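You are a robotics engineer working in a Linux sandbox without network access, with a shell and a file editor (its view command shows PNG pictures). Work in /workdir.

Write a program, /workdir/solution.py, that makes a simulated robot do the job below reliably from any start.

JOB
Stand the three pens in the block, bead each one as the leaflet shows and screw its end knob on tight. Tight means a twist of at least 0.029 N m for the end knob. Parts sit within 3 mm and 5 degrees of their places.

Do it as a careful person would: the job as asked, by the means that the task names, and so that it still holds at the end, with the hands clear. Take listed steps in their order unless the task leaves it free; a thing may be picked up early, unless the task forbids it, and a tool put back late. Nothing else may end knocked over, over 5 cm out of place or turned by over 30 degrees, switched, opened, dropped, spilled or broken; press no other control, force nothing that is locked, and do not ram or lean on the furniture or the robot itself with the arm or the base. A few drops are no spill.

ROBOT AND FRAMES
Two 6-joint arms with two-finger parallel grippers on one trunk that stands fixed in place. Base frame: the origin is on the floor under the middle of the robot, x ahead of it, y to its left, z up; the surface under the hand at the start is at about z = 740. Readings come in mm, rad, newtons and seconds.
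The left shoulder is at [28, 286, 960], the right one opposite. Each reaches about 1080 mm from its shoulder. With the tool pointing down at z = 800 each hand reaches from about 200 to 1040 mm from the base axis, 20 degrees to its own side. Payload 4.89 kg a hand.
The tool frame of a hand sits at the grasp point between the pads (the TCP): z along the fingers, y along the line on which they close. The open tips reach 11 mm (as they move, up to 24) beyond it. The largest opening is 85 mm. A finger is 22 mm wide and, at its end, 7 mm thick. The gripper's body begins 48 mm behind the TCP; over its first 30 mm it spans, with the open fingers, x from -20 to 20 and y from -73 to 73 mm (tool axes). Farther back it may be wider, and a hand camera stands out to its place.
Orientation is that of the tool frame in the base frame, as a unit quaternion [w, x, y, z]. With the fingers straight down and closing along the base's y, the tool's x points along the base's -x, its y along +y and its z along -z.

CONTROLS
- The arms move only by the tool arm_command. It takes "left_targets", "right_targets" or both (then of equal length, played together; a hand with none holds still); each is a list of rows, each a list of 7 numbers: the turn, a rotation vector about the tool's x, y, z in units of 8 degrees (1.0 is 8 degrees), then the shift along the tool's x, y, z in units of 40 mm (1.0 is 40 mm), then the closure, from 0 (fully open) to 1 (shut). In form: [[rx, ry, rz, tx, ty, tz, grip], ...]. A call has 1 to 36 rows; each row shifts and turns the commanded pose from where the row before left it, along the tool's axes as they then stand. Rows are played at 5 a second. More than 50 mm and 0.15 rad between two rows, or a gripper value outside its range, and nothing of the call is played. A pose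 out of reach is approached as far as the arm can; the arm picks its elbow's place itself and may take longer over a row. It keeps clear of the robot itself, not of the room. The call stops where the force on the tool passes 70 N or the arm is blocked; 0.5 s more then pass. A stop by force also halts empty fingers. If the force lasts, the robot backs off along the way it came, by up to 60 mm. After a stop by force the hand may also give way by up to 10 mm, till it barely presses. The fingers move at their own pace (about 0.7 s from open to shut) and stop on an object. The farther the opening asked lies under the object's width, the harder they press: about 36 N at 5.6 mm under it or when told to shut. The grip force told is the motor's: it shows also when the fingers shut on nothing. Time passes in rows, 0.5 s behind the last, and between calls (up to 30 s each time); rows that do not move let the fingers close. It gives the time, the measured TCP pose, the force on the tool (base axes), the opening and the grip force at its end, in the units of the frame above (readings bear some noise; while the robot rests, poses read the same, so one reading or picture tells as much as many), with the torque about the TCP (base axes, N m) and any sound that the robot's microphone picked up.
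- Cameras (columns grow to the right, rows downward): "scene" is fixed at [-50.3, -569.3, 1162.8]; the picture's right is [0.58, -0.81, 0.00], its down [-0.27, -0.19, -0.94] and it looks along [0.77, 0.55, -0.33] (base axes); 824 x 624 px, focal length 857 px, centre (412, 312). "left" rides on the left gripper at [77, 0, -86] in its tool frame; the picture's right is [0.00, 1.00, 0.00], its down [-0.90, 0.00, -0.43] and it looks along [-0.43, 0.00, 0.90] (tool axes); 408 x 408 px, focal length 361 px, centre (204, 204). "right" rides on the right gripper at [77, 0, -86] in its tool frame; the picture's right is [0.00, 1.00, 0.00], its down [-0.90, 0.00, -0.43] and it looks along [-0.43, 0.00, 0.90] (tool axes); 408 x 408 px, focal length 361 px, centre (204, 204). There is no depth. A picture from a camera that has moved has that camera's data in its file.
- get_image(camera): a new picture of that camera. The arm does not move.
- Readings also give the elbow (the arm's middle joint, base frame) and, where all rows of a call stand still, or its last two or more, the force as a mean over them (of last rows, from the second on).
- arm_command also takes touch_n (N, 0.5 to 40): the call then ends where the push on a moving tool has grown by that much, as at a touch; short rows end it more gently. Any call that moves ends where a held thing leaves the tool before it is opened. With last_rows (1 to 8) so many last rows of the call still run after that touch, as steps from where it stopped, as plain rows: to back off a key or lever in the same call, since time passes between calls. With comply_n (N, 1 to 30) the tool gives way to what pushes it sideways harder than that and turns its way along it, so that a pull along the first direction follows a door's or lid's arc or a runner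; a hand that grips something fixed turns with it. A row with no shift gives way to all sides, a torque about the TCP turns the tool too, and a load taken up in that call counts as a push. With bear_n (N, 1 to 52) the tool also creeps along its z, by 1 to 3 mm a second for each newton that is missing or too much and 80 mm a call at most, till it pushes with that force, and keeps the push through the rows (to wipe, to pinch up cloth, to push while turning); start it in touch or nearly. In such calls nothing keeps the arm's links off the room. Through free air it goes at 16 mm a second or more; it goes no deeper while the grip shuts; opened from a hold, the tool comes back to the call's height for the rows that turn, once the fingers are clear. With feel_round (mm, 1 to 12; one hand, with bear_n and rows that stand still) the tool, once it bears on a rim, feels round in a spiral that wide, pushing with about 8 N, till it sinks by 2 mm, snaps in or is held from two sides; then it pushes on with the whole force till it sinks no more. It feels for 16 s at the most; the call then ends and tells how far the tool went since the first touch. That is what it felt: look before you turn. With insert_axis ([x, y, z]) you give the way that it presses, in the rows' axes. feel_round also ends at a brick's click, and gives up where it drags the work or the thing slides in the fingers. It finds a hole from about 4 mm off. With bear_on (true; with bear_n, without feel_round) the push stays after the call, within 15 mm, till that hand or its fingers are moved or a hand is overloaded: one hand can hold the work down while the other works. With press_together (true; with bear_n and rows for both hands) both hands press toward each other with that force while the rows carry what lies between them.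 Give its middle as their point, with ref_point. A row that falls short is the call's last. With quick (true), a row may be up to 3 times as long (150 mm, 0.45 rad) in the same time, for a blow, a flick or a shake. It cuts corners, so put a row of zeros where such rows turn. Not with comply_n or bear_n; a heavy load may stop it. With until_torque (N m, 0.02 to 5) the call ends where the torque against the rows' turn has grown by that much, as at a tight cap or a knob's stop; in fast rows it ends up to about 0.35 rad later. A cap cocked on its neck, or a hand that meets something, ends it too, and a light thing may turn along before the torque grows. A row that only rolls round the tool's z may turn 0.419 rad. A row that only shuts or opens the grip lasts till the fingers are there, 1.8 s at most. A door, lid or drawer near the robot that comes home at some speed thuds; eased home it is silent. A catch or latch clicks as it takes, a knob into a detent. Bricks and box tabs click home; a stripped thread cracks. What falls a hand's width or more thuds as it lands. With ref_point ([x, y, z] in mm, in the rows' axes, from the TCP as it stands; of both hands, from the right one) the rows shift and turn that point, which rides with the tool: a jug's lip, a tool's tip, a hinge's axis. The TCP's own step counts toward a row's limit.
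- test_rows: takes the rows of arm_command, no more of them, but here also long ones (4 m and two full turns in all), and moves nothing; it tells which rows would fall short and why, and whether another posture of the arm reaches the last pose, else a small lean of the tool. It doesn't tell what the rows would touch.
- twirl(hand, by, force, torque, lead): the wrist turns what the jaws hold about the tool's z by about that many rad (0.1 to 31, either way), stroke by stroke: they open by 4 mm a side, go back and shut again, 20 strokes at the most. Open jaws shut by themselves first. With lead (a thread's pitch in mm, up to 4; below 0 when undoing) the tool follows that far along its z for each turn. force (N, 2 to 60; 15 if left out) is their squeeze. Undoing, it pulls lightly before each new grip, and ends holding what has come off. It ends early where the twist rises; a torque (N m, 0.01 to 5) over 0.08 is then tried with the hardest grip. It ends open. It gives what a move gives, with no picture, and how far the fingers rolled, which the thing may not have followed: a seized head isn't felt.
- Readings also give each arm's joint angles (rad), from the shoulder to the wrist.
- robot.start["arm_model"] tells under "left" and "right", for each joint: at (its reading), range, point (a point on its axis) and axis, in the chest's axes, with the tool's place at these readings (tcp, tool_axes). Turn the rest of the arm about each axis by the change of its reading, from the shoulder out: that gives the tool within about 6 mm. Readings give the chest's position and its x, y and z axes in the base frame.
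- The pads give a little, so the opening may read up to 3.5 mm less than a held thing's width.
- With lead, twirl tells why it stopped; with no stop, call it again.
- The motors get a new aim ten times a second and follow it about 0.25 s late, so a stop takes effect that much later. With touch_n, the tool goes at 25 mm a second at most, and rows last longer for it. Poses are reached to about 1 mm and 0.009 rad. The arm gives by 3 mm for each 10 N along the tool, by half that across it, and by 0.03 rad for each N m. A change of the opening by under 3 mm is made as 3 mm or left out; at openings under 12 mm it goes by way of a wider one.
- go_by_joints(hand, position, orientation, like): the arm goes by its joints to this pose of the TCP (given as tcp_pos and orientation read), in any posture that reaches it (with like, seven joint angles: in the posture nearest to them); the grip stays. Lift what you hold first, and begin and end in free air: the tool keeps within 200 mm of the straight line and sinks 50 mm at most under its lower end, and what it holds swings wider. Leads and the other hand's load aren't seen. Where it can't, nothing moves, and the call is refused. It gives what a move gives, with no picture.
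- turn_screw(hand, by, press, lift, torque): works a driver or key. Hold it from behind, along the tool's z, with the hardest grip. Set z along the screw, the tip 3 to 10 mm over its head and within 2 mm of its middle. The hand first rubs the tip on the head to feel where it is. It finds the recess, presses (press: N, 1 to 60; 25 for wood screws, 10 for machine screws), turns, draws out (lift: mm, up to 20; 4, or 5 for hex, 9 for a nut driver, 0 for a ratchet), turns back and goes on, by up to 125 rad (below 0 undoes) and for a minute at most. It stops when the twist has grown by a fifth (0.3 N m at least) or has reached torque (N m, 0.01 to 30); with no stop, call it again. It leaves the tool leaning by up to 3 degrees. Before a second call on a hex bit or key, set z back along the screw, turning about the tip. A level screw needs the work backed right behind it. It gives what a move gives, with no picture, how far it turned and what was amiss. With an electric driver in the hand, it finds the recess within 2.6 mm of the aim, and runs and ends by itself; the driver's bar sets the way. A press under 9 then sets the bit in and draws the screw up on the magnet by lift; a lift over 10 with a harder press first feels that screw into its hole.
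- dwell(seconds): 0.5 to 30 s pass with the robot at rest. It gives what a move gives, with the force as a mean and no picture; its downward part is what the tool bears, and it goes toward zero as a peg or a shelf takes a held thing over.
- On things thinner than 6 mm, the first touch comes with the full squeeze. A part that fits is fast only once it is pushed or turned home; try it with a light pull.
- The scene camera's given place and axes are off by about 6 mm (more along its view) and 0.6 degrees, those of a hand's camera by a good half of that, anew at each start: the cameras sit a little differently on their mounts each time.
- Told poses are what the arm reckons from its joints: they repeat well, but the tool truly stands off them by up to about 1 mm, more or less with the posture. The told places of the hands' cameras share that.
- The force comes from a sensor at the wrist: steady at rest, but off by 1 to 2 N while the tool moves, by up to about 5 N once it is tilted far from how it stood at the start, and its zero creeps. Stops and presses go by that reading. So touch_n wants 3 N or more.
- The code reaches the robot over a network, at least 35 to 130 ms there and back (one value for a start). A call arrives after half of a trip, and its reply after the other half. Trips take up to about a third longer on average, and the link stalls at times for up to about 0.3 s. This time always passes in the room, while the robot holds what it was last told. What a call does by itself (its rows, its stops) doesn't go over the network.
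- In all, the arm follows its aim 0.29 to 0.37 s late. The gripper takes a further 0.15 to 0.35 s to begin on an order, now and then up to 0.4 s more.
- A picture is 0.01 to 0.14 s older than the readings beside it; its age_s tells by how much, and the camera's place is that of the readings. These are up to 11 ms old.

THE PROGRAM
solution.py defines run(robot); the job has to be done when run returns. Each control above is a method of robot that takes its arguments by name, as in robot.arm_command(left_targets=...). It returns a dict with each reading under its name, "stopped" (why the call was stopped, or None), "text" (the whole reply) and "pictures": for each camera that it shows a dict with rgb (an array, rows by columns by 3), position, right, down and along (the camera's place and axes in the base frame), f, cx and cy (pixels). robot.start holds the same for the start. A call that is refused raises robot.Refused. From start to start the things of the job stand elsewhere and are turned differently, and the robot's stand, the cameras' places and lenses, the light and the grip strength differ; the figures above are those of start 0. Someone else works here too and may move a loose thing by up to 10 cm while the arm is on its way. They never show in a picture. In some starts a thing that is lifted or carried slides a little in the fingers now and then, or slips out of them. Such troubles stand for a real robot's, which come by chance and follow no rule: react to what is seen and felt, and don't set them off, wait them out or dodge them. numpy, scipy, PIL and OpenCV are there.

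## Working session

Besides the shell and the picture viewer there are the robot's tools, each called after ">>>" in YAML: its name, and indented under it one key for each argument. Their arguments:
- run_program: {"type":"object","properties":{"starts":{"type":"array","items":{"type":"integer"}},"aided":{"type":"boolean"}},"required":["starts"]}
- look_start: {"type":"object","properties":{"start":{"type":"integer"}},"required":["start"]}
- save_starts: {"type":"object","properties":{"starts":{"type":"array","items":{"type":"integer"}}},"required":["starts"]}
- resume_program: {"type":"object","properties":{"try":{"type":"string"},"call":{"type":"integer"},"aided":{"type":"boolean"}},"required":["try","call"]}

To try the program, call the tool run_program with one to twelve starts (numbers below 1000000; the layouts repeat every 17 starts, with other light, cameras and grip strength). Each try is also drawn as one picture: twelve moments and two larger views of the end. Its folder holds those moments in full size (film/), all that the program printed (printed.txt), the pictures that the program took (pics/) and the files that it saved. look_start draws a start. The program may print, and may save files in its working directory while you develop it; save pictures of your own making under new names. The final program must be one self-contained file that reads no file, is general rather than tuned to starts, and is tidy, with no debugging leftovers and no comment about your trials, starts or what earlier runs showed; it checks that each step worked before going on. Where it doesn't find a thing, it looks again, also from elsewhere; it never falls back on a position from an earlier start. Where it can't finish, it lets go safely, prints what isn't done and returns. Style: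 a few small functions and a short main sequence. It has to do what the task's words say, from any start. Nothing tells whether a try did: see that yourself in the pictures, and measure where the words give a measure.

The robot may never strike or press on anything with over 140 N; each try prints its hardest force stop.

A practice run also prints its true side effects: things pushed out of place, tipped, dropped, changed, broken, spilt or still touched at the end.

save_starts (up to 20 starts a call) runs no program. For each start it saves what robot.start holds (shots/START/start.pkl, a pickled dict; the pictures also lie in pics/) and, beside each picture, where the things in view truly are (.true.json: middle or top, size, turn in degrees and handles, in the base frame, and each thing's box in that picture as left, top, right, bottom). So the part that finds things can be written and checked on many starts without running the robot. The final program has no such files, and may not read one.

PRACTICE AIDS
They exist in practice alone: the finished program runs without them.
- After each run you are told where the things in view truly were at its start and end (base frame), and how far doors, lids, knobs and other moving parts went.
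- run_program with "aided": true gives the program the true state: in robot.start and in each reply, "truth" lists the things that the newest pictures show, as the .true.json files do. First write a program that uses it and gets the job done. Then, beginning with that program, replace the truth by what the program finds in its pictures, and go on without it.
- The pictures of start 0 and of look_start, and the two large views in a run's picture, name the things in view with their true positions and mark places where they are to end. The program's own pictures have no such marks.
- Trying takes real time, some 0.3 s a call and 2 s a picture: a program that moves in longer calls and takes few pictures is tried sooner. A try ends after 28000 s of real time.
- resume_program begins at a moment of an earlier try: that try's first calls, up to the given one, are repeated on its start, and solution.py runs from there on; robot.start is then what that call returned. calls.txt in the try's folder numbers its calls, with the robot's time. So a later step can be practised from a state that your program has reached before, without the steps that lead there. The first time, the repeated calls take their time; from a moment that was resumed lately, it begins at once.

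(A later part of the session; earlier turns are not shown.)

>>> run_program:
  starts: [17,19,20,22,9,12,13,14,15,16]
  aided: true

```text
start 17: the program ran to its end; ended at 1887 s after 775 calls; force stops 0; side effects: none; picture: runs/022_start17/film.png
truly, at the start (base frame, mm): pen block middle [653.0, -18.0, 763.0], turned 166.0 degrees; beadable pen middle [674.0, 267.0, 761.0], turned -95.0 degrees; small bead middle [631.0, -261.0, 755.0], turned -70.0 degrees; large bead middle [495.0, -174.0, 757.0], turned 115.0 degrees; hexagon bead middle [581.0, -282.0, 755.0], turned 91.0 degrees; beadable pen middle [669.0, 214.0, 761.0], turned -95.0 degrees; hexagon bead middle [651.0, -120.0, 755.0], turned -128.0 degrees; large bead middle [580.0, -222.0, 757.0], turned 91.0 degrees; small bead middle [495.0, -213.0, 755.0], turned -108.0 degrees; beadable pen middle [679.0, 319.0, 761.0], turned -95.0 degrees; large bead middle [516.0, -274.0, 757.0], turned 33.0 degrees; small bead middle [567.0, -90.0, 748.0], turned 106.0 degrees; hexagon bead middle [494.0, -128.0, 755.0], turned -160.0 degrees; end knob middle [460.0, -163.0, 755.0], turned 91.0 degrees; end knob middle [460.0, -223.0, 755.0], turned 91.0 degrees; end knob middle [461.0, -283.0, 755.0], turned 91.0 degrees
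truly, at the end (base frame, mm): pen block middle [652.0, -17.0, 763.0], turned 165.0 degrees; beadable pen middle [711.0, -33.0, 814.0], turned -145.0 degrees; small bead middle [710.0, -33.0, 836.0], turned 4.0 degrees; large bead middle [710.0, -33.0, 852.0], turned 147.0 degrees; hexagon bead middle [710.0, -34.0, 868.0], turned 159.0 degrees; beadable pen middle [651.0, -18.0, 814.0], turned -129.0 degrees; hexagon bead middle [651.0, -18.0, 836.0], turned -76.0 degrees; large bead middle [651.0, -19.0, 852.0], turned 139.0 degrees; small bead middle [650.0, -18.0, 868.0], turned -3.0 degrees; beadable pen middle [591.0, -2.0, 814.0], turned -129.0 degrees; large bead middle [591.0, -1.0, 838.0], turned 86.0 degrees; small bead middle [591.0, -2.0, 854.0], turned -70.0 degrees; hexagon bead middle [591.0, -2.0, 868.0], turned -129.0 degrees; end knob middle [591.0, -1.0, 882.0], turned 123.0 degrees; end knob middle [650.0, -18.0, 882.0], turned 116.0 degrees; end knob middle [710.0, -34.0, 882.0], turned 145.0 degrees
[775] end: clock 1886.8 calls 775 pics 195 cpu 39 tight 3

start 19: the program ran to its end; ended at 2028 s after 860 calls; force stops 0; side effects: none; picture: runs/022_start19/film.png
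truly, at the start (base frame, mm): pen block middle [553.0, 67.0, 763.0], turned 40.0 degrees; beadable pen middle [548.0, 294.0, 761.0], turned -62.0 degrees; small bead middle [617.0, -279.0, 755.0], turned 86.0 degrees; large bead middle [512.0, -119.0, 757.0], turned 164.0 degrees; hexagon bead middle [558.0, -275.0, 755.0], turned 86.0 degrees; beadable pen middle [573.0, 248.0, 761.0], turned -62.0 degrees; hexagon bead middle [590.0, -173.0, 755.0], turned 130.0 degrees; large bead middle [561.0, -216.0, 757.0], turned 86.0 degrees; small bead middle [501.0, -212.0, 755.0], turned 86.0 degrees; beadable pen middle [523.0, 340.0, 761.0], turned -62.0 degrees; large bead middle [522.0, -279.0, 757.0], turned -30.0 degrees; small bead middle [396.0, -98.0, 747.0], turned -73.0 degrees; hexagon bead middle [476.0, -264.0, 755.0], turned 40.0 degrees; end knob middle [445.0, -148.0, 755.0], turned 86.0 degrees; end knob middle [442.0, -208.0, 755.0], turned 86.0 degrees; end knob middle [438.0, -268.0, 755.0], turned 86.0 degrees
truly, at the end (base frame, mm): pen block middle [553.0, 67.0, 763.0], turned 40.0 degrees; beadable pen middle [504.0, 28.0, 814.0], turned -130.0 degrees; small bead middle [504.0, 28.0, 836.0], turned 163.0 degrees; large bead middle [503.0, 28.0, 852.0], turned 130.0 degrees; hexagon bead middle [503.0, 28.0, 868.0], turned 172.0 degrees; beadable pen middle [553.0, 66.0, 814.0], turned -128.0 degrees; hexagon bead middle [553.0, 66.0, 836.0], turned 170.0 degrees; large bead middle [553.0, 65.0, 852.0], turned 158.0 degrees; small bead middle [553.0, 64.0, 868.0], turned 158.0 degrees; beadable pen middle [601.0, 107.0, 814.0], turned -145.0 degrees; large bead middle [601.0, 106.0, 838.0], turned 117.0 degrees; small bead middle [601.0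, 106.0, 854.0], turned -50.0 degrees; hexagon bead middle [601.0, 106.0, 868.0], turned 54.0 degrees; end knob middle [601.0, 106.0, 882.0], turned 134.0 degrees; end knob middle [553.0, 64.0, 882.0], turned 116.0 degrees; end knob middle [503.0, 28.0, 882.0], turned 137.0 degrees
[105] Mishap: the black pen is not seen clearly
[303] Mishap: the pink part does not go onto the pink pen
[860] end: clock 2028.2 calls 860 pics 227 cpu 47 tight 3

start 20: the program ran to its end; ended at 1897 s after 809 calls; force stops 0; side effects: none; picture: runs/022_start20/film.png
truly, at the start (base frame, mm): pen block middle [833.0, 110.0, 763.0], turned 96.0 degrees; beadable pen middle [769.0, 314.0, 761.0], turned -110.0 degrees; small bead middle [761.0, -233.0, 755.0], turned 174.0 degrees; large bead middle [578.0, -65.0, 757.0], turned -22.0 degrees; hexagon bead middle [726.0, -227.0, 755.0], turned 89.0 degrees; beadable pen middle [751.0, 264.0, 761.0], turned -110.0 degrees; hexagon bead middle [726.0, -37.0, 749.0], turned 173.0 degrees; large bead middle [725.0, -152.0, 757.0], turned 29.0 degrees; small bead middle [667.0, -166.0, 755.0], turned 89.0 degrees; beadable pen middle [787.0, 363.0, 761.0], turned -110.0 degrees; large bead middle [646.0, -221.0, 757.0], turned 168.0 degrees; small bead middle [647.0, -106.0, 755.0], turned -47.0 degrees; hexagon bead middle [680.0, -55.0, 755.0], turned -91.0 degrees; end knob middle [613.0, -76.0, 755.0], turned -32.0 degrees; end knob middle [607.0, -165.0, 755.0], turned 89.0 degrees; end knob middle [606.0, -225.0, 755.0], turned 89.0 degrees
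truly, at the end (base frame, mm): pen block middle [832.0, 108.0, 763.0], turned 96.0 degrees; beadable pen middle [837.0, 47.0, 814.0], turned -112.0 degrees; small bead middle [836.0, 48.0, 836.0], turned 85.0 degrees; large bead middle [836.0, 48.0, 852.0], turned 83.0 degrees; hexagon bead middle [836.0, 48.0, 868.0], turned 64.0 degrees; beadable pen middle [831.0, 108.0, 814.0], turned -111.0 degrees; hexagon bead middle [831.0, 108.0, 836.0], turned -173.0 degrees; large bead middle [832.0, 107.0, 852.0], turned 81.0 degrees; small bead middle [832.0, 108.0, 868.0], turned 159.0 degrees; beadable pen middle [825.0, 169.0, 814.0], turned -112.0 degrees; large bead middle [825.0, 169.0, 838.0], turned -128.0 degrees; small bead middle [826.0, 169.0, 854.0], turned 16.0 degrees; hexagon bead middle [826.0, 170.0, 868.0], turned -106.0 degrees; end knob middle [826.0, 169.0, 882.0], turned 26.0 degrees; end knob middle [831.0, 107.0, 882.0], turned 135.0 degrees; end knob middle [835.0, 48.0, 882.0], turned 150.0 degrees
[809] end: clock 1896.8 calls 809 pics 201 cpu 42 tight 3

start 22: the program ran to its end; ended at 1931 s after 832 calls; force stops 0; side effects: none; picture: runs/022_start22/film.png
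truly, at the start (base frame, mm): pen block middle [760.0, 93.0, 763.0], turned -128.0 degrees; beadable pen middle [739.0, 296.0, 761.0], turned -80.0 degrees; small bead middle [734.0, -190.0, 755.0], turned -145.0 degrees; large bead middle [639.0, -51.0, 757.0], turned -88.0 degrees; hexagon bead middle [682.0, -224.0, 755.0], turned 88.0 degrees; beadable pen middle [749.0, 243.0, 761.0], turned -80.0 degrees; hexagon bead middle [674.0, -84.0, 755.0], turned -170.0 degrees; large bead middle [685.0, -164.0, 757.0], turned 88.0 degrees; small bead middle [653.0, -166.0, 755.0], turned -171.0 degrees; beadable pen middle [730.0, 347.0, 761.0], turned -80.0 degrees; large bead middle [609.0, -215.0, 757.0], turned -67.0 degrees; small bead middle [700.0, -23.0, 747.0], turned 177.0 degrees; hexagon bead middle [757.0, -22.0, 747.0], turned 173.0 degrees; end knob middle [567.0, -99.0, 755.0], turned 88.0 degrees; end knob middle [565.0, -159.0, 755.0], turned 88.0 degrees; end knob middle [562.0, -219.0, 755.0], turned 88.0 degrees
truly, at the end (base frame, mm): pen block middle [759.0, 93.0, 763.0], turned -128.0 degrees; beadable pen middle [798.0, 141.0, 814.0], turned -115.0 degrees; small bead middle [797.0, 141.0, 836.0], turned -124.0 degrees; large bead middle [798.0, 141.0, 852.0], turned -93.0 degrees; hexagon bead middle [797.0, 141.0, 868.0], turned 69.0 degrees; beadable pen middle [760.0, 92.0, 814.0], turned -113.0 degrees; hexagon bead middle [760.0, 91.0, 836.0], turned -134.0 degrees; large bead middle [760.0, 91.0, 852.0], turned 94.0 degrees; small bead middle [760.0, 91.0, 868.0], turned -119.0 degrees; beadable pen middle [722.0, 43.0, 814.0], turned -106.0 degrees; large bead middle [721.0, 42.0, 838.0], turned 3.0 degrees; small bead middle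 [721.0, 41.0, 854.0], turned -158.0 degrees; hexagon bead middle [721.0, 41.0, 868.0], turned -135.0 degrees; end knob middle [760.0, 91.0, 882.0], turned 94.0 degrees; end knob middle [798.0, 141.0, 882.0], turned 156.0 degrees; end knob middle [722.0, 41.0, 882.0], turned 122.0 degrees
[329] Mishap: the blue part has slid in the fingers
[832] end: clock 1930.8 calls 832 pics 217 cpu 47 tight 3

start 9: the program ran to its end; ended at 2163 s after 928 calls; force stops 0; side effects: none; picture: runs/022_start9/film.png
truly, at the start (base frame, mm): pen block middle [664.0, -29.0, 763.0], turned 180.0 degrees; beadable pen middle [676.0, 184.0, 761.0], turned -68.0 degrees; small bead middle [686.0, -378.0, 755.0], turned 85.0 degrees; large bead middle [498.0, -197.0, 757.0], turned -171.0 degrees; hexagon bead middle [615.0, -376.0, 755.0], turned 144.0 degrees; beadable pen middle [696.0, 135.0, 761.0], turned -68.0 degrees; hexagon bead middle [699.0, -220.0, 755.0], turned -106.0 degrees; large bead middle [632.0, -313.0, 757.0], turned 85.0 degrees; small bead middle [478.0, -328.0, 755.0], turned -60.0 degrees; beadable pen middle [656.0, 232.0, 761.0], turned -68.0 degrees; large bead middle [543.0, -351.0, 757.0], turned -149.0 degrees; small bead middle [551.0, -231.0, 755.0], turned -24.0 degrees; hexagon bead middle [692.0, -318.0, 755.0], turned 85.0 degrees; end knob middle [518.0, -243.0, 755.0], turned 85.0 degrees; end knob middle [513.0, -302.0, 755.0], turned 85.0 degrees; end knob middle [507.0, -362.0, 755.0], turned 85.0 degrees
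truly, at the end (base frame, mm): pen block middle [657.0, -30.0, 763.0], turned 180.0 degrees; beadable pen middle [718.0, -31.0, 814.0], turned -131.0 degrees; beadable pen middle [656.0, -31.0, 814.0], turned -122.0 degrees; hexagon bead middle [656.0, -32.0, 836.0], turned -75.0 degrees; large bead middle [656.0, -31.0, 852.0], turned 155.0 degrees; small bead middle [655.0, -31.0, 868.0], turned 31.0 degrees; beadable pen middle [594.0, -31.0, 814.0], turned -132.0 degrees; large bead middle [594.0, -31.0, 838.0], turned -34.0 degrees; small bead middle [594.0, -31.0, 854.0], turned 26.0 degrees; hexagon bead middle [594.0, -31.0, 868.0], turned 162.0 degrees; end knob middle [655.0, -32.0, 882.0], turned 120.0 degrees
[45] Mishap: the block's heart is not in sight
[746] Mishap: the brass part does not go onto the black pen
[928] end: clock 2162.5 calls 928 pics 232 cpu 45 tight 3

start 12: the program ran to its end; ended at 1879 s after 809 calls; force stops 0; side effects: none; picture: runs/022_start12/film.png
truly, at the start (base frame, mm): pen block middle [683.0, 15.0, 763.0], turned -31.0 degrees; beadable pen middle [696.0, 236.0, 761.0], turned -84.0 degrees; small bead middle [659.0, -253.0, 755.0], turned -132.0 degrees; large bead middle [595.0, -112.0, 757.0], turned 94.0 degrees; hexagon bead middle [477.0, -244.0, 747.0], turned -109.0 degrees; beadable pen middle [701.0, 183.0, 761.0], turned -84.0 degrees; hexagon bead middle [513.0, -202.0, 755.0], turned -139.0 degrees; large bead middle [670.0, -210.0, 757.0], turned 93.0 degrees; small bead middle [610.0, -213.0, 755.0], turned 93.0 degrees; beadable pen middle [691.0, 288.0, 761.0], turned -84.0 degrees; large bead middle [612.0, -273.0, 757.0], turned 93.0 degrees; small bead middle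 [538.0, -126.0, 755.0], turned -74.0 degrees; hexagon bead middle [719.0, -177.0, 755.0], turned -161.0 degrees; end knob middle [547.0, -156.0, 755.0], turned 93.0 degrees; end knob middle [550.0, -216.0, 755.0], turned 93.0 degrees; end knob middle [552.0, -276.0, 755.0], turned 93.0 degrees
truly, at the end (base frame, mm): pen block middle [680.0, 17.0, 763.0], turned -31.0 degrees; beadable pen middle [627.0, 50.0, 814.0], turned -114.0 degrees; large bead middle [627.0, 50.0, 852.0], turned 147.0 degrees; hexagon bead middle [627.0, 50.0, 868.0], turned -72.0 degrees; beadable pen middle [681.0, 18.0, 814.0], turned -53.0 degrees; hexagon bead middle [681.0, 18.0, 836.0], turned 98.0 degrees; large bead middle [680.0, 18.0, 852.0], turned 143.0 degrees; small bead middle [681.0, 18.0, 868.0], turned 149.0 degrees; beadable pen middle [734.0, -15.0, 814.0], turned -53.0 degrees; large bead middle [734.0, -15.0, 838.0], turned 134.0 degrees; hexagon bead middle [734.0, -15.0, 868.0], turned -79.0 degrees; end knob middle [734.0, -15.0, 882.0], turned 122.0 degrees; end knob middle [681.0, 18.0, 882.0], turned 140.0 degrees; end knob middle [627.0, 50.0, 882.0], turned 150.0 degrees
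[109] Mishap: the black pen is not seen clearly
[809] end: clock 1878.6 calls 809 pics 208 cpu 44 tight 3

start 13: the program ran to its end; ended at 1810 s after 780 calls; force stops 0; side effects: none; picture: runs/022_start13/film.png
truly, at the start (base frame, mm): pen block middle [589.0, 71.0, 763.0], turned -162.0 degrees; beadable pen middle [585.0, 267.0, 761.0], turned -100.0 degrees; small bead middle [605.0, -284.0, 755.0], turned -90.0 degrees; large bead middle [464.0, -137.0, 757.0], turned 114.0 degrees; hexagon bead middle [550.0, -275.0, 755.0], turned 90.0 degrees; beadable pen middle [576.0, 214.0, 761.0], turned -100.0 degrees; hexagon bead middle [522.0, -180.0, 755.0], turned -150.0 degrees; large bead middle [550.0, -215.0, 757.0], turned 90.0 degrees; small bead middle [490.0, -215.0, 755.0], turned 90.0 degrees; beadable pen middle [594.0, 318.0, 761.0], turned -100.0 degrees; large bead middle [516.0, -281.0, 757.0], turned 94.0 degrees; small bead middle [570.0, -56.0, 747.0], turned 47.0 degrees; hexagon bead middle [375.0, -238.0, 749.0], turned -87.0 degrees; end knob middle [419.0, -144.0, 755.0], turned 42.0 degrees; end knob middle [430.0, -215.0, 755.0], turned 90.0 degrees; end knob middle [430.0, -275.0, 755.0], turned 90.0 degrees
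truly, at the end (base frame, mm): pen block middle [589.0, 70.0, 763.0], turned -162.0 degrees; beadable pen middle [648.0, 87.0, 814.0], turned -115.0 degrees; small bead middle [647.0, 87.0, 836.0], turned -29.0 degrees; large bead middle [647.0, 86.0, 852.0], turned 159.0 degrees; hexagon bead middle [647.0, 86.0, 868.0], turned 169.0 degrees; beadable pen middle [589.0, 68.0, 814.0], turned -97.0 degrees; hexagon bead middle [589.0, 67.0, 836.0], turned -71.0 degrees; large bead middle [589.0, 67.0, 852.0], turned 153.0 degrees; small bead middle [588.0, 67.0, 868.0], turned 156.0 degrees; hexagon bead middle [530.0, 49.0, 868.0], turned 111.0 degrees; end knob middle [530.0, 49.0, 882.0], turned 96.0 degrees; end knob middle [647.0, 85.0, 882.0], turned 155.0 degrees; end knob middle [588.0, 66.0, 882.0], turned 140.0 degrees; heart block middle [660.0, -545.0, 756.0], turned -90.0 degrees
[105] Mishap: the black pen is not in sight
[780] end: clock 1809.9 calls 780 pics 204 cpu 42 tight 3

start 14: the program ran to its end; ended at 1770 s after 752 calls; force stops 0; side effects: none; picture: runs/022_start14/film.png
truly, at the start (base frame, mm): pen block middle [665.0, 167.0, 763.0], turned 179.0 degrees; beadable pen middle [662.0, 336.0, 761.0], turned -92.0 degrees; small bead middle [648.0, -178.0, 755.0], turned 85.0 degrees; large bead middle [582.0, -54.0, 757.0], turned 76.0 degrees; hexagon bead middle [589.0, -173.0, 755.0], turned 85.0 degrees; beadable pen middle [660.0, 283.0, 761.0], turned -92.0 degrees; hexagon bead middle [647.0, 13.0, 749.0], turned 180.0 degrees; large bead middle [551.0, -121.0, 757.0], turned -168.0 degrees; small bead middle [510.0, -113.0, 755.0], turned -117.0 degrees; beadable pen middle [664.0, 388.0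, 761.0], turned -92.0 degrees; large bead middle [529.0, -168.0, 757.0], turned 85.0 degrees; small bead middle [528.0, -3.0, 755.0], turned 137.0 degrees; hexagon bead middle [586.0, -7.0, 755.0], turned 162.0 degrees; end knob middle [491.0, -17.0, 755.0], turned -124.0 degrees; end knob middle [474.0, -103.0, 755.0], turned 85.0 degrees; end knob middle [469.0, -162.0, 755.0], turned 85.0 degrees
truly, at the end (base frame, mm): pen block middle [665.0, 168.0, 763.0], turned 179.0 degrees; beadable pen middle [727.0, 168.0, 814.0], turned -133.0 degrees; small bead middle [728.0, 169.0, 836.0], turned 140.0 degrees; large bead middle [727.0, 170.0, 852.0], turned 127.0 degrees; hexagon bead middle [728.0, 170.0, 868.0], turned 126.0 degrees; beadable pen middle [665.0, 168.0, 814.0], turned -112.0 degrees; hexagon bead middle [665.0, 168.0, 836.0], turned -62.0 degrees; large bead middle [665.0, 168.0, 852.0], turned -128.0 degrees; small bead middle [665.0, 168.0, 868.0], turned -80.0 degrees; beadable pen middle [603.0, 168.0, 814.0], turned -115.0 degrees; large bead middle [603.0, 169.0, 838.0], turned 160.0 degrees; small bead middle [603.0, 169.0, 854.0], turned 142.0 degrees; hexagon bead middle [603.0, 168.0, 868.0], turned -121.0 degrees; end knob middle [603.0, 169.0, 882.0], turned -74.0 degrees; end knob middle [665.0, 168.0, 882.0], turned 118.0 degrees; end knob middle [728.0, 170.0, 882.0], turned 150.0 degrees
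[752] end: clock 1769.6 calls 752 pics 191 cpu 39 tight 3

start 15: the program ran to its end; ended at 1788 s after 755 calls; force stops 0; side effects: pressed on craft bench with the arm or base; picture: runs/022_start15/film.png
truly, at the start (base frame, mm): pen block middle [688.0, 89.0, 763.0], turned -113.0 degrees; beadable pen middle [713.0, 303.0, 761.0], turned -94.0 degrees; small bead middle [706.0, -208.0, 755.0], turned -129.0 degrees; large bead middle [697.0, -64.0, 757.0], turned -130.0 degrees; hexagon bead middle [657.0, -219.0, 755.0], turned 88.0 degrees; beadable pen middle [710.0, 250.0, 761.0], turned -94.0 degrees; hexagon bead middle [556.0, -56.0, 755.0], turned -171.0 degrees; large bead middle [659.0, -159.0, 757.0], turned 88.0 degrees; small bead middle [574.0, -169.0, 755.0], turned -23.0 degrees; beadable pen middle [717.0, 354.0, 761.0], turned -94.0 degrees; large bead middle [597.0, -217.0, 757.0], turned 88.0 degrees; small bead middle [629.0, -75.0, 755.0], turned -164.0 degrees; hexagon bead middle [488.0, -167.0, 749.0], turned 85.0 degrees; end knob middle [542.0, -94.0, 755.0], turned 88.0 degrees; end knob middle [539.0, -154.0, 755.0], turned 88.0 degrees; end knob middle [537.0, -214.0, 755.0], turned 88.0 degrees
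truly, at the end (base frame, mm): pen block middle [687.0, 86.0, 763.0], turned -113.0 degrees; beadable pen middle [711.0, 143.0, 814.0], turned -116.0 degrees; beadable pen middle [688.0, 85.0, 814.0], turned -95.0 degrees; hexagon bead middle [687.0, 84.0, 836.0], turned -74.0 degrees; beadable pen middle [662.0, 29.0, 814.0], turned -123.0 degrees
[755] end: clock 1788.1 calls 755 pics 191 cpu 40 tight 3

start 16: the program ran to its end; ended at 1297 s after 622 calls; force stops 0; side effects: none; picture: runs/022_start16/film.png
truly, at the start (base frame, mm): pen block middle [753.0, -57.0, 763.0], turned -155.0 degrees; beadable pen middle [751.0, 243.0, 761.0], turned -54.0 degrees; small bead middle [578.0, -308.0, 747.0], turned -142.0 degrees; large bead middle [570.0, -171.0, 749.0], turned 76.0 degrees; hexagon bead middle [728.0, -331.0, 755.0], turned -165.0 degrees; beadable pen middle [783.0, 200.0, 761.0], turned -54.0 degrees; hexagon bead middle [780.0, -188.0, 755.0], turned -98.0 degrees; large bead middle [750.0, -266.0, 757.0], turned 92.0 degrees; small bead middle [690.0, -268.0, 755.0], turned 92.0 degrees; beadable pen middle [721.0, 285.0, 761.0], turned -54.0 degrees; large bead middle [692.0, -328.0, 757.0], turned 92.0 degrees; small bead middle [741.0, -183.0, 755.0], turned 16.0 degrees; hexagon bead middle [784.0, -322.0, 755.0], turned 53.0 degrees; end knob middle [627.0, -210.0, 755.0], turned 92.0 degrees; end knob middle [630.0, -270.0, 755.0], turned 92.0 degrees; end knob middle [629.0, -322.0, 755.0], turned 180.0 degrees
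truly, at the end (base frame, mm): pen block middle [753.0, -57.0, 763.0], turned -154.0 degrees; beadable pen middle [809.0, -30.0, 814.0], turned -113.0 degrees; small bead middle [578.0, -308.0, 747.0], turned -142.0 degrees; large bead middle [570.0, -171.0, 749.0], turned 76.0 degrees; hexagon bead middle [728.0, -331.0, 755.0], turned -165.0 degrees; beadable pen middle [753.0, -57.0, 814.0], turned -110.0 degrees; hexagon bead middle [780.0, -188.0, 755.0], turned -98.0 degrees; large bead middle [750.0, -266.0, 757.0], turned 92.0 degrees; small bead middle [690.0, -268.0, 755.0], turned 92.0 degrees; beadable pen middle [698.0, -84.0, 814.0], turned -130.0 degrees; large bead middle [692.0, -328.0, 757.0], turned 92.0 degrees; small bead middle [741.0, -183.0, 755.0], turned 16.0 degrees; hexagon bead middle [784.0, -322.0, 755.0], turned 53.0 degrees; end knob middle [627.0, -210.0, 755.0], turned 92.0 degrees; end knob middle [630.0, -270.0, 755.0], turned 92.0 degrees; end knob middle [629.0, -322.0, 755.0], turned 180.0 degrees
[92] Mishap: the teal pen does not go into its hole
[190] Mishap: the left arm falls short
[238] Mishap: the left arm falls short
[285] Mishap: the left arm falls short
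[332] Mishap: the left arm falls short
[381] Mishap: the left arm falls short
[430] Mishap: the left arm falls short
[477] Mishap: the left arm falls short
[622] end: clock 1297.2 calls 622 pics 208 cpu 52 tight 0
```

```bash
cd /workdir; ls runs | grep 022; sed -n 1,110p runs/022_start16/log.txt | cut -c1-230
```

```text
022_start12
022_start13
022_start14
022_start15
022_start16
022_start17
022_start19
022_start20
022_start22
022_start9
[0 t0 pic0] survey 
  [pic8] find_mat P([726.0, -270.0, 748.0] sl0.0 b0)
  [pic8] find_block P([756.0, -60.0, 787.0] sl0.0 b0)
  [pic22] heart_side P([753.4, -56.2, 787.7] sl0.0 b0)
  [pic22] find_mat P([724.0, -266.0, 748.0] sl0.0 b0)
  [pic22] sight_pen P([702.0, 202.4, 758.0] sl90.0 b36)
  [pic22] sight_pen P([808.0, 213.6, 758.0] sl90.0 b-144)
  [pic22] sight_pen P([668.0, 244.4, 758.0] sl90.0 b36)
[51 t91 pic22] stand_pen  pink
  [pic25] measure_pen P([697.6, 202.2, 760.7] sl89.9 b36) q0.73 true beadable pen d[1.3, -1.2, -0.3] T90
[58 t113 pic25] take  L pink pen P([697.6, 202.2, 760.7] sl89.9 b36) P([748.3, 238.8, 775.4] sl150.1 b-144)
  [pic26] barrel_shows True
  [pic27] barrel_shows True
  hole residual [0.  0.5]
  [pic30] measure_block P([753.9, -57.8, 786.9] sl0.0 b0) q0.30
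  [pic30] measure_rod P([809.6, -31.1, 745.6] sl0.5 b45) q0.79 top [810.5, -30.2, 880.6] true beadable pen d[1.0, -0.7, -0.9] T0
[76 t155 pic30] stand_pen  teal
  [pic33] measure_pen P([728.9, 159.4, 761.1] sl89.9 b36) q0.77 true beadable pen d[0.6, -1.0, 0.2] T90
[83 t174 pic33] take  L teal pen P([728.9, 159.4, 761.1] sl89.9 b36) P([779.6, 196.0, 775.9] sl150.1 b-144)
  [pic34] barrel_shows True
  [pic35] barrel_shows True
  hole residual [0.3 1.2]
    <92> l [739.9, -51.0, 842.6] F[-0.6, -0.2, 2.3] Tz0.09 g10.4 j-0.054 12 (left force on the tool changed by as much as was asked; 
Mishap: the teal pen does not go into its hole
[92 t194 pic35] withdraw 
[94 t197 pic35] set_down  L L
    <98> l [780.3, 195.7, 775.6] F[0.6, 1.1, 0.4] Tz0.04 g10.4 j0.588 12 (left force on the tool changed by as much as was asked; 
[103 t217 pic35] survey 
  [pic43] find_mat P([724.0, -266.0, 748.0] sl0.0 b0)
  [pic43] trace_block P([753.4, -56.2, 787.7] sl0.0 b0)
  [pic46] measure_block P([753.4, -56.2, 787.7] sl0.0 b0) q0.40
  [pic46] sight_pen P([682.0, 124.4, 758.0] sl90.0 b36)
  [pic46] sight_pen P([670.0, 242.4, 758.0] sl90.0 b36)
[128 t262 pic46] stand_pen  teal
  [pic49] measure_pen P([685.8, 127.0, 740.5] sl74.0 b35) q0.72 true beadable pen d[0.7, -0.5, -0.8] T74
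[136 t285 pic49] take  L teal pen P([685.8, 127.0, 740.5] sl74.0 b35) P([731.5, 159.4, 772.0] sl166.0 b-145)
  [pic50] barrel_shows True
    <140> l [731.9, 159.6, 773.8] F[0.2, 1.0, 0.4] Tz0.01 g27.6 j0.733 8 (left force on the tool changed by as much as was asked; t
  [pic51] barrel_shows True
  hole residual [-0.3  0.7]
  [pic54] measure_block P([753.9, -57.8, 786.9] sl0.0 b0) q0.35
  [pic54] measure_rod P([753.6, -57.7, 745.8] sl0.2 b53) q0.79 top [754.0, -57.3, 880.8] true beadable pen d[0.8, -0.5, -0.7] T0
[154 t327 pic54] stand_pen  black
  [pic57] measure_pen P([669.6, 241.7, 760.8] sl89.9 b36) q0.68 true beadable pen d[1.1, -0.5, -0.1] T90
[162 t347 pic57] take  L black pen P([669.6, 241.7, 760.8] sl89.9 b36) P([720.1, 278.5, 775.6] sl150.1 b-144)
  [pic58] barrel_shows True
  [pic59] barrel_shows True
  hole residual [0.1 1. ]
  [pic62] measure_block P([753.9, -57.8, 786.9] sl0.0 b0) q0.30
  [pic62] measure_rod P([698.0, -84.9, 745.7] sl0.3 b6) q0.82 top [698.5, -84.8, 880.7] true beadable pen d[0.2, -0.8, -0.8] T0
[180 t390 pic62] thread_part  pink white
   GO left from P([312.3, -274.7, 814.4] sl179.9 b-88) to P([311.3, -268.3, 814.5] sl180.0 b0) at P([312.1, -271.7, 814.2] sl179.6 b-58) rot [ -0.2  -0.4 -73. ] J [1.038, 0.761, 0.0, 1.382, 2.149, 1.571, 0.99]
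Mishap: the left arm falls short
[190 t412 pic64] withdraw 
  [pic67] measure_block P([753.4, -56.2, 787.7] sl0.0 b0) q0.31
  [pic67] shows white 3 False q0.13
  [201 pic67] !measure_part: the white part is not where it seemed to be q0.15
[201 t436 pic67] survey 
  [pic75] find_mat P([724.0, -266.0, 748.0] sl0.0 b0)
  [pic75] trace_block P([753.4, -56.2, 787.7] sl0.0 b0)
  [pic78] measure_block P([753.4, -56.2, 787.7] sl0.0 b0) q0.44
[228 t486 pic78] thread_part  pink white
   GO left from P([311.3, -275.8, 814.4] sl179.9 b82) to P([312.5, -269.0, 814.5] sl180.0 b0) at P([311.4, -272.5, 813.9] sl179.6 b107) rot [  0.3   0.3 -53.3] J [1.04, 0.766, 0.0, 1.37, 2.129, 1.573, 0.988]
Mishap: the left arm falls short
[238 t510 pic80] withdraw 
  [pic83] measure_block P([753.4, -56.2, 787.7] sl0.0 b0) q0.29
  [pic83] shows white 3 False q0.12
  [249 pic83] !measure_part: the white part is not where it seemed to be q0.14
[249 t534 pic83] survey 
  [pic91] find_mat P([724.0, -266.0, 748.0] sl0.0 b0)
  [pic91] trace_block P([753.4, -56.2, 787.7] sl0.0 b0)
  [pic94] measure_block P([753.4, -56.2, 787.7] sl0.0 b0) q0.40
[276 t584 pic94] thread_part  pink white
   GO left from P([312.1, -275.5, 814.7] sl180.0 b-30) to P([311.9, -268.6, 814.5] sl180.0 b0) at P([312.6, -272.0, 814.5] sl180.0 b0) rot [  0.   0. -63.] J [1.038, 0.763, 0.0, 1.374, 2.136, 1.571, 0.991]
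Mishap: the left arm falls short
[285 t607 pic96] withdraw 
  [pic99] measure_block P([753.4, -56.2, 787.7] sl0.0 b0) q0.37
  [pic99] shows white 3 False q0.13
  [296 pic99] !measure_part: the white part is not where it seemed to be q0.16
[296 t631 pic99] survey 
  [pic107] find_mat P([724.0, -266.0, 748.0] sl0.0 b0)
  [pic107] trace_block P([753.4, -56.2, 787.7] sl0.0 b0)
  [pic110] measure_block P([753.4, -56.2, 787.7] sl0.0 b0) q0.42
[322 t680 pic110] thread_part  pink white
   GO left from P([312.7, -274.9, 814.5] sl180.0 b65) to P([311.3, -268.3, 814.5] sl180.0 b0) at P([312.2, -273.1, 814.3] sl179.8 b134) rot [  0.    0.2 -73.2] J [1.038, 0.766, 0.0, 1.368, 2.133, 1.571, 0.99]
Mishap: the left arm falls short
[332 t705 pic112] withdraw 
  [pic115] measure_block P([753.4, -56.2, 787.7] sl0.0 b0) q0.34
  [pic115] shows white 3 False q0.13
  [343 pic115] !measure_part: the white part is not where it seemed to be q0.16
[343 t729 pic115] survey 
  [pic123] find_mat P([724.0, -266.0, 748.0] sl0.0 b0)
  [pic123] trace_block P([753.4, -56.2, 787.7] sl0.0 b0)
  [pic126] measure_block P([753.4, -56.2, 787.7] sl0.0 b0) q0.45
[372 t780 pic126] thread_part  pink white
   GO left from P([311.5, -275.5, 814.7] sl180.0 b55) to P([312.5, -269.0, 814.5] sl180.0 b0) at P([312.0, -271.8, 814.9] sl179.8 b134) rot [  0.1   0.2 -53.1] J [1.038, 0.763, 0.0, 1.375, 2.135, 1.569, 0.99]
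Mishap: the left arm falls short
[381 t804 pic128] withdraw 
  [pic131] measure_block P([753.4, -56.2, 787.7] sl0.0 b0) q0.29
  [pic131] shows white 3 False q0.13
  [392 pic131] !measure_part: the white part is not where it seemed to be q0.15
[392 t828 pic131] survey 
  [pic139] find_mat P([724.0, -266.0, 748.0] sl0.0 b0)
  [pic139] trace_block P([753.4, -56.2, 787.7] sl0.0 b0)
  [pic142] measure_block P([753.4, -56.2, 787.7] sl0.0 b0) q0.39
[420 t879 pic142] thread_part  pink white
   GO left from P([311.8, -275.6, 814.4] sl180.0 b-30) to P([311.9, -268.6, 814.5] sl180.0 b0) at P([311.5, -271.7, 813.8] sl180.0 b0) rot [  0.    0.  -63.4] J [1.038, 0.763, 0.0, 1.377, 2.14, 1.571, 0.986]
Mishap: the left arm falls short
[430 t904 pic144] withdraw 
  [pic147] measure_block P([753.4, -56.2, 787.7] sl0.0 b0) q0.38
```

```bash
cd /workdir && ls runs/022_start15; head -c 1500 runs/022_start15/calls.txt; grep -v "^\s*$" runs/022_start15/printed.txt | tail; grep -n -E "barrel_hold|take |set_down" runs/022_start15/log.txt | cut -c1-200; python st.py 22
```

```text
calls.txt
data.pkl
film
film.png
log.txt
pics
printed.txt
solution.py
1 3.4 s arm_command
2 4.3 s arm_command
3 6.5 s arm_command
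4 6.6 s get_image
5 9.1 s arm_command
6 9.2 s get_image
7 12.0 s arm_command
8 12.0 s get_image
9 14.4 s arm_command
10 14.5 s get_image
11 18.3 s arm_command
12 19.4 s arm_command
13 22.4 s arm_command
14 22.4 s get_image
15 24.8 s arm_command
16 24.9 s get_image
17 27.5 s arm_command
18 27.6 s get_image
19 30.0 s arm_command
20 30.1 s get_image
21 35.8 s arm_command
22 35.9 s get_image
23 39.3 s arm_command
24 39.4 s get_image
25 42.8 s arm_command
26 42.9 s get_image
27 46.3 s arm_command
28 46.4 s get_image
29 49.8 s arm_command
30 49.9 s get_image
31 53.3 s arm_command
32 53.4 s get_image
33 56.8 s arm_command
34 56.9 s get_image
35 62.9 s arm_command
36 68.9 s arm_command
37 69.0 s get_image
38 72.5 s arm_command
39 72.5 s get_image
40 76.0 s arm_command
41 76.1 s get_image
42 79.5 s arm_command
43 79.5 s get_image
44 83.0 s arm_command
45 83.0 s get_image
46 86.5 s arm_command
47 86.5 s get_image
48 90.0 s arm_command
49 90.0 s get_image
50 94.0 s arm_command
51 101.9 s arm_command
52 102.0 s get_image
53 106.8 s arm_command
54 106.9 s get_image
55 111.8 s arm_command
56 111.9 s get_image
57 117.7 s arm_command
58 119.5 s arm_command
59 119.6 s get_image
60 122.0 s arm_command
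61 123.3 s arm_command
62 124.8 s arm_command
63 129.1 s arm_command
64 129.2 s get_image
65 133.6 s arm_command
66 135.4 s arm_command
67 136.8 s arm_command
68 138.8 s arm_command
69 140.2 s arm_command
70 146.6 s arm_command
71 146.7 [755] end: clock 1788.1 calls 755 pics 191 cpu 40 tight 3
11:[56 t112 pic25] take  L pink pen P([646.3, 307.3, 761.5] sl90.1 b-4) P([706.0, 303.0, 777.4] sl159.9 b176)
31:[82 t176 pic33] take  L teal pen P([642.5, 254.4, 761.9] sl90.2 b-4) P([702.2, 250.2, 777.7] sl159.8 b176)
58:[109 t242 pic41] take  L black pen P([649.6, 357.1, 761.5] sl90.1 b-4) P([709.3, 352.8, 777.3] sl159.9 b176)
87:[137 t309 pic49] take  R white P([705.9, -208.1, 755.3] sl1.5 b138) P([705.9, -208.1, 773.7] sl180.0 b0)
121:[168 t384 pic59] take  R yellow P([556.4, -55.8, 755.4] sl1.4 b-139) P([556.4, -55.8, 773.9] sl180.0 b0)
155:[199 t460 pic69] take  R orange P([597.5, -216.2, 757.3] sl2.1 b-167) P([597.5, -216.2, 773.7] sl180.0 b0)
190:[231 t537 pic79] take  R pink P([697.0, -63.7, 757.2] sl0.0 b0) P([697.0, -63.7, 773.7] sl180.0 b0)
224:[262 t613 pic89] take  R teal P([659.6, -158.4, 757.2] sl2.1 b-167) P([659.6, -158.4, 773.5] sl180.0 b0)
259:[294 t690 pic99] take  R blue P([629.7, -74.4, 755.3] sl1.5 b138) P([629.7, -74.4, 773.7] sl180.0 b0)
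293:[325 t766 pic109] take  R purple P([657.6, -218.5, 755.4] sl0.6 b16) P([657.6, -218.5, 773.8] sl180.0 b0)
328:[357 t844 pic119] take  R black P([574.2, -168.4, 755.1] sl1.5 b138) P([574.2, -168.4, 773.5] sl180.0 b0)
362:[388 t920 pic129] take  R green P([488.6, -167.2, 749.0] sl89.6 b175) P([482.6, -166.7, 764.4] sl180.0 b0)
369:[394 t933 pic130] set_down  R R
382:[407 t965 pic133] take  R green P([658.6, -137.7, 755.4] sl0.9 b-97) P([658.6, -137.7, 773.8] sl180.0 b0)
415:[437 t1039 pic143] take  R brass P([539.7, -154.2, 754.4] sl0.4 b-96) P([539.7, -154.2, 772.9] sl180.0 b0)
445:  [pic150] barrel_hold (R,P([699.8, 149.4, 815.7] sl124.0 b-24))
459:[475 t1139 pic153] take  R brass P([710.5, 143.0, 883.8] sl0.8 b-145) P([710.5, 143.0, 903.3] sl180.0 b0)
528:[541 t1290 pic160] take  R brass P([537.6, -214.3, 754.3] sl0.3 b-1) P([537.6, -214.3, 772.8] sl180.0 b0)
558:  [pic167] barrel_hold (R,P([675.0, 92.6, 815.7] sl124.0 b-24))
571:[578 t1387 pic170] take  R brass P([688.4, 87.0, 883.4] sl0.1 b21) P([688.4, 87.0, 902.9] sl180.0 b0)
652:[656 t1550 pic177] take  R brass P([542.0, -94.5, 754.4] sl0.1 b-42) P([542.0, -94.5, 772.9] sl180.0 b0)
682:  [pic184] barrel_hold (R,P([651.5, 35.2, 815.7] sl124.0 b-23))
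696:[694 t1649 pic187] take  R brass P([663.6, 30.1, 883.3] sl0.2 b-51) P([663.6, 30.1, 902.8] sl180.0 b0)
== 9 minq {'white': 0.74, 'other': 0.53, 'rod': 0.44, 'block': 0.29, 'pen': 0.71}
  slip [-1.0] False [('brass 3', 'q0.13')]
  pecks brass[-1.4, -1.5, -1.8, -1.7, 2.6] brass[-0.9, -0.6, -0.8, 3.3] brass[-0.2, -0.1, -0.2, -0.2, -0.2, -0.3, -0.3, -0.2, -0.4, -0.4, -0.2, -0.4, -0.2, -0.9, -0.7, -0.8, -0.7, -0.7, -0.8, -0.6, -0.7, -0.8, -0.7, -0.9, -0.7, -0.9] brass[-0.7, -0.5, -0.8, -0.6, -0.4, -0.4, -0.7, -0.6, -0.5, -0.5, -0.7, -0.7, 3.5]
  tight | 6.0t stops1 0.07,0.08,0.1,0.01 | 6.1t stops1 0.07,0.06,0.08,-0.01 | 6.0t stops1 0.07,0.07,0.09,-0.01
== 12 minq {'white': 0.67, 'other': 0.53, 'rod': 0.46, 'block': 0.23, 'pen': 0.65}
  slip [-1.0, -1.2, -1.8, -1.0] False []
  pecks brass[-0.9, -1.0, -0.9, -0.9, -0.9, -0.8, -0.9, -1.0, 3.1] brass[-0.8, -0.4, -0.6, 3.3] brass[-0.1, 4.2]
  tight | 6.0t stops2 -0.09,0.03,0.05,-0.02 | 6.0t stops2 0.03,0.02,0.05,-0.01 | 6.0t stops2 0.04,0.04,0.07,-0.02
== 13 minq {'white': 0.67, 'other': 0.52, 'rod': 0.55, 'block': 0.25, 'pen': 0.65}
  slip [1.4, 1.6, 1.0] False []
  pecks brass[-1.3, -1.1, 2.9] brass[-1.0, 3.2] brass[-0.0, 4.1]
  tight | 6.0t stops1 -0.02,0.08,0.1,0.02 | 6.1t stops1 0.08,0.08,0.09,0.02 | 6.0t stops1 0.07,0.1,0.11,0.03
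== 14 minq {'white': 0.82, 'other': 0.49, 'rod': 0.34, 'block': 0.26, 'pen': 0.71}
  slip [-1.4] False []
  pecks brass[-0.2, 3.9] brass[-0.9, 3.4] brass[-0.3, 3.8]
  tight | 6.0t stops1 0.06,0.06,0.09,0.01 | 6.1t stops1 0.04,0.07,0.11,0.02 | 6.0t stops1 0.09,0.09,0.12,0.03
== 15 minq {'white': 0.65, 'other': 0.49, 'rod': 0.53, 'block': 0.22, 'pen': 0.71}
  slip [1.4] False []
  pecks brass[-1.2, 3.0] brass[-0.0, 4.1] brass[-0.6, 3.4]
  tight | 6.0t stops1 0.05,0.07,0.1,0.02 | 6.1t stops2 0.09,0.09,0.15,0.04 | 6.0t stops1 -0.04,0.06,0.09,0.0
== 16 minq {'white': None, 'other': None, 'rod': 0.79, 'block': 0.28, 'pen': 0.68}
  slip [] False [('white 3', 'q0.13'), ('white 3', 'q0.12'), ('white 3', 'q0.13'), ('white 3', 'q0.13'), ('white 3', 'q0.13'), ('white 3', 'q0.13'), ('white 3', 'q0.15'), ('white 3', 'q0.14'), ('white 3', 'q0.11')]
  pecks
  tight
== 17 minq {'white': 0.62, 'other': 0.54, 'rod': 0.51, 'block': 0.23, 'pen': 0.69}
  slip [-1.2, -1.8] False []
  pecks brass[-1.1, -1.1, -1.0, 3.2] brass[-0.8, -0.8, 3.2] brass[-1.0, 3.0]
  tight | 6.0t stops1 0.08,0.09,0.1,0.02 | 6.1t stops1 -0.04,0.1,0.11,0.01 | 6.0t stops1 -0.04,0.1,0.12,0.01
== 19 minq {'white': 0.68, 'other': 0.56, 'rod': 0.56, 'block': 0.2, 'pen': 0.68}
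  slip [1.0, 1.0] False [('pink 3', 'q0.13')]
  pecks pink[-1.5, 6.1, -1.6, -1.5, 6.2, -1.5, -1.4, -1.4, -1.7, 6.4] brass[-1.3, 2.7] brass[0.1, 4.2] brass[-0.6, 3.7]
  tight | 6.0t stops1 -0.1,0.05,0.06,-0.02 | 6.1t stops1 0.08,0.08,0.13,0.01 | 6.1t stops1 0.05,0.06,0.07,-0.01
== 20 minq {'white': 0.69, 'other': 0.55, 'rod': 0.59, 'block': 0.24, 'pen': 0.69}
  slip [] False []
  pecks brass[-0.9, 3.3] brass[-0.0, 4.1] brass[-0.0, 4.1]
  tight | 6.0t stops2 0.07,0.09,0.11,0.03 | 6.1t stops1 0.08,0.08,0.09,0.01 | 6.0t stops1 0.09,0.08,0.11,0.03
== 22 minq {'white': 0.76, 'other': 0.57, 'rod': 0.54, 'block': 0.26, 'pen': 0.68}
  slip [-1.0, -2.0, -1.2] False [('blue 3', 'q0.18')]
  pecks brass[-1.1, 3.0] brass[-0.3, 3.8] brass[0.1, 4.0]
  tight | 6.0t stops1 -0.06,0.05,0.06,-0.02 | 6.1t stops1 0.08,0.06,0.1,0.01 | 6.1t stops1 0.08,0.08,0.1,-0.02
```

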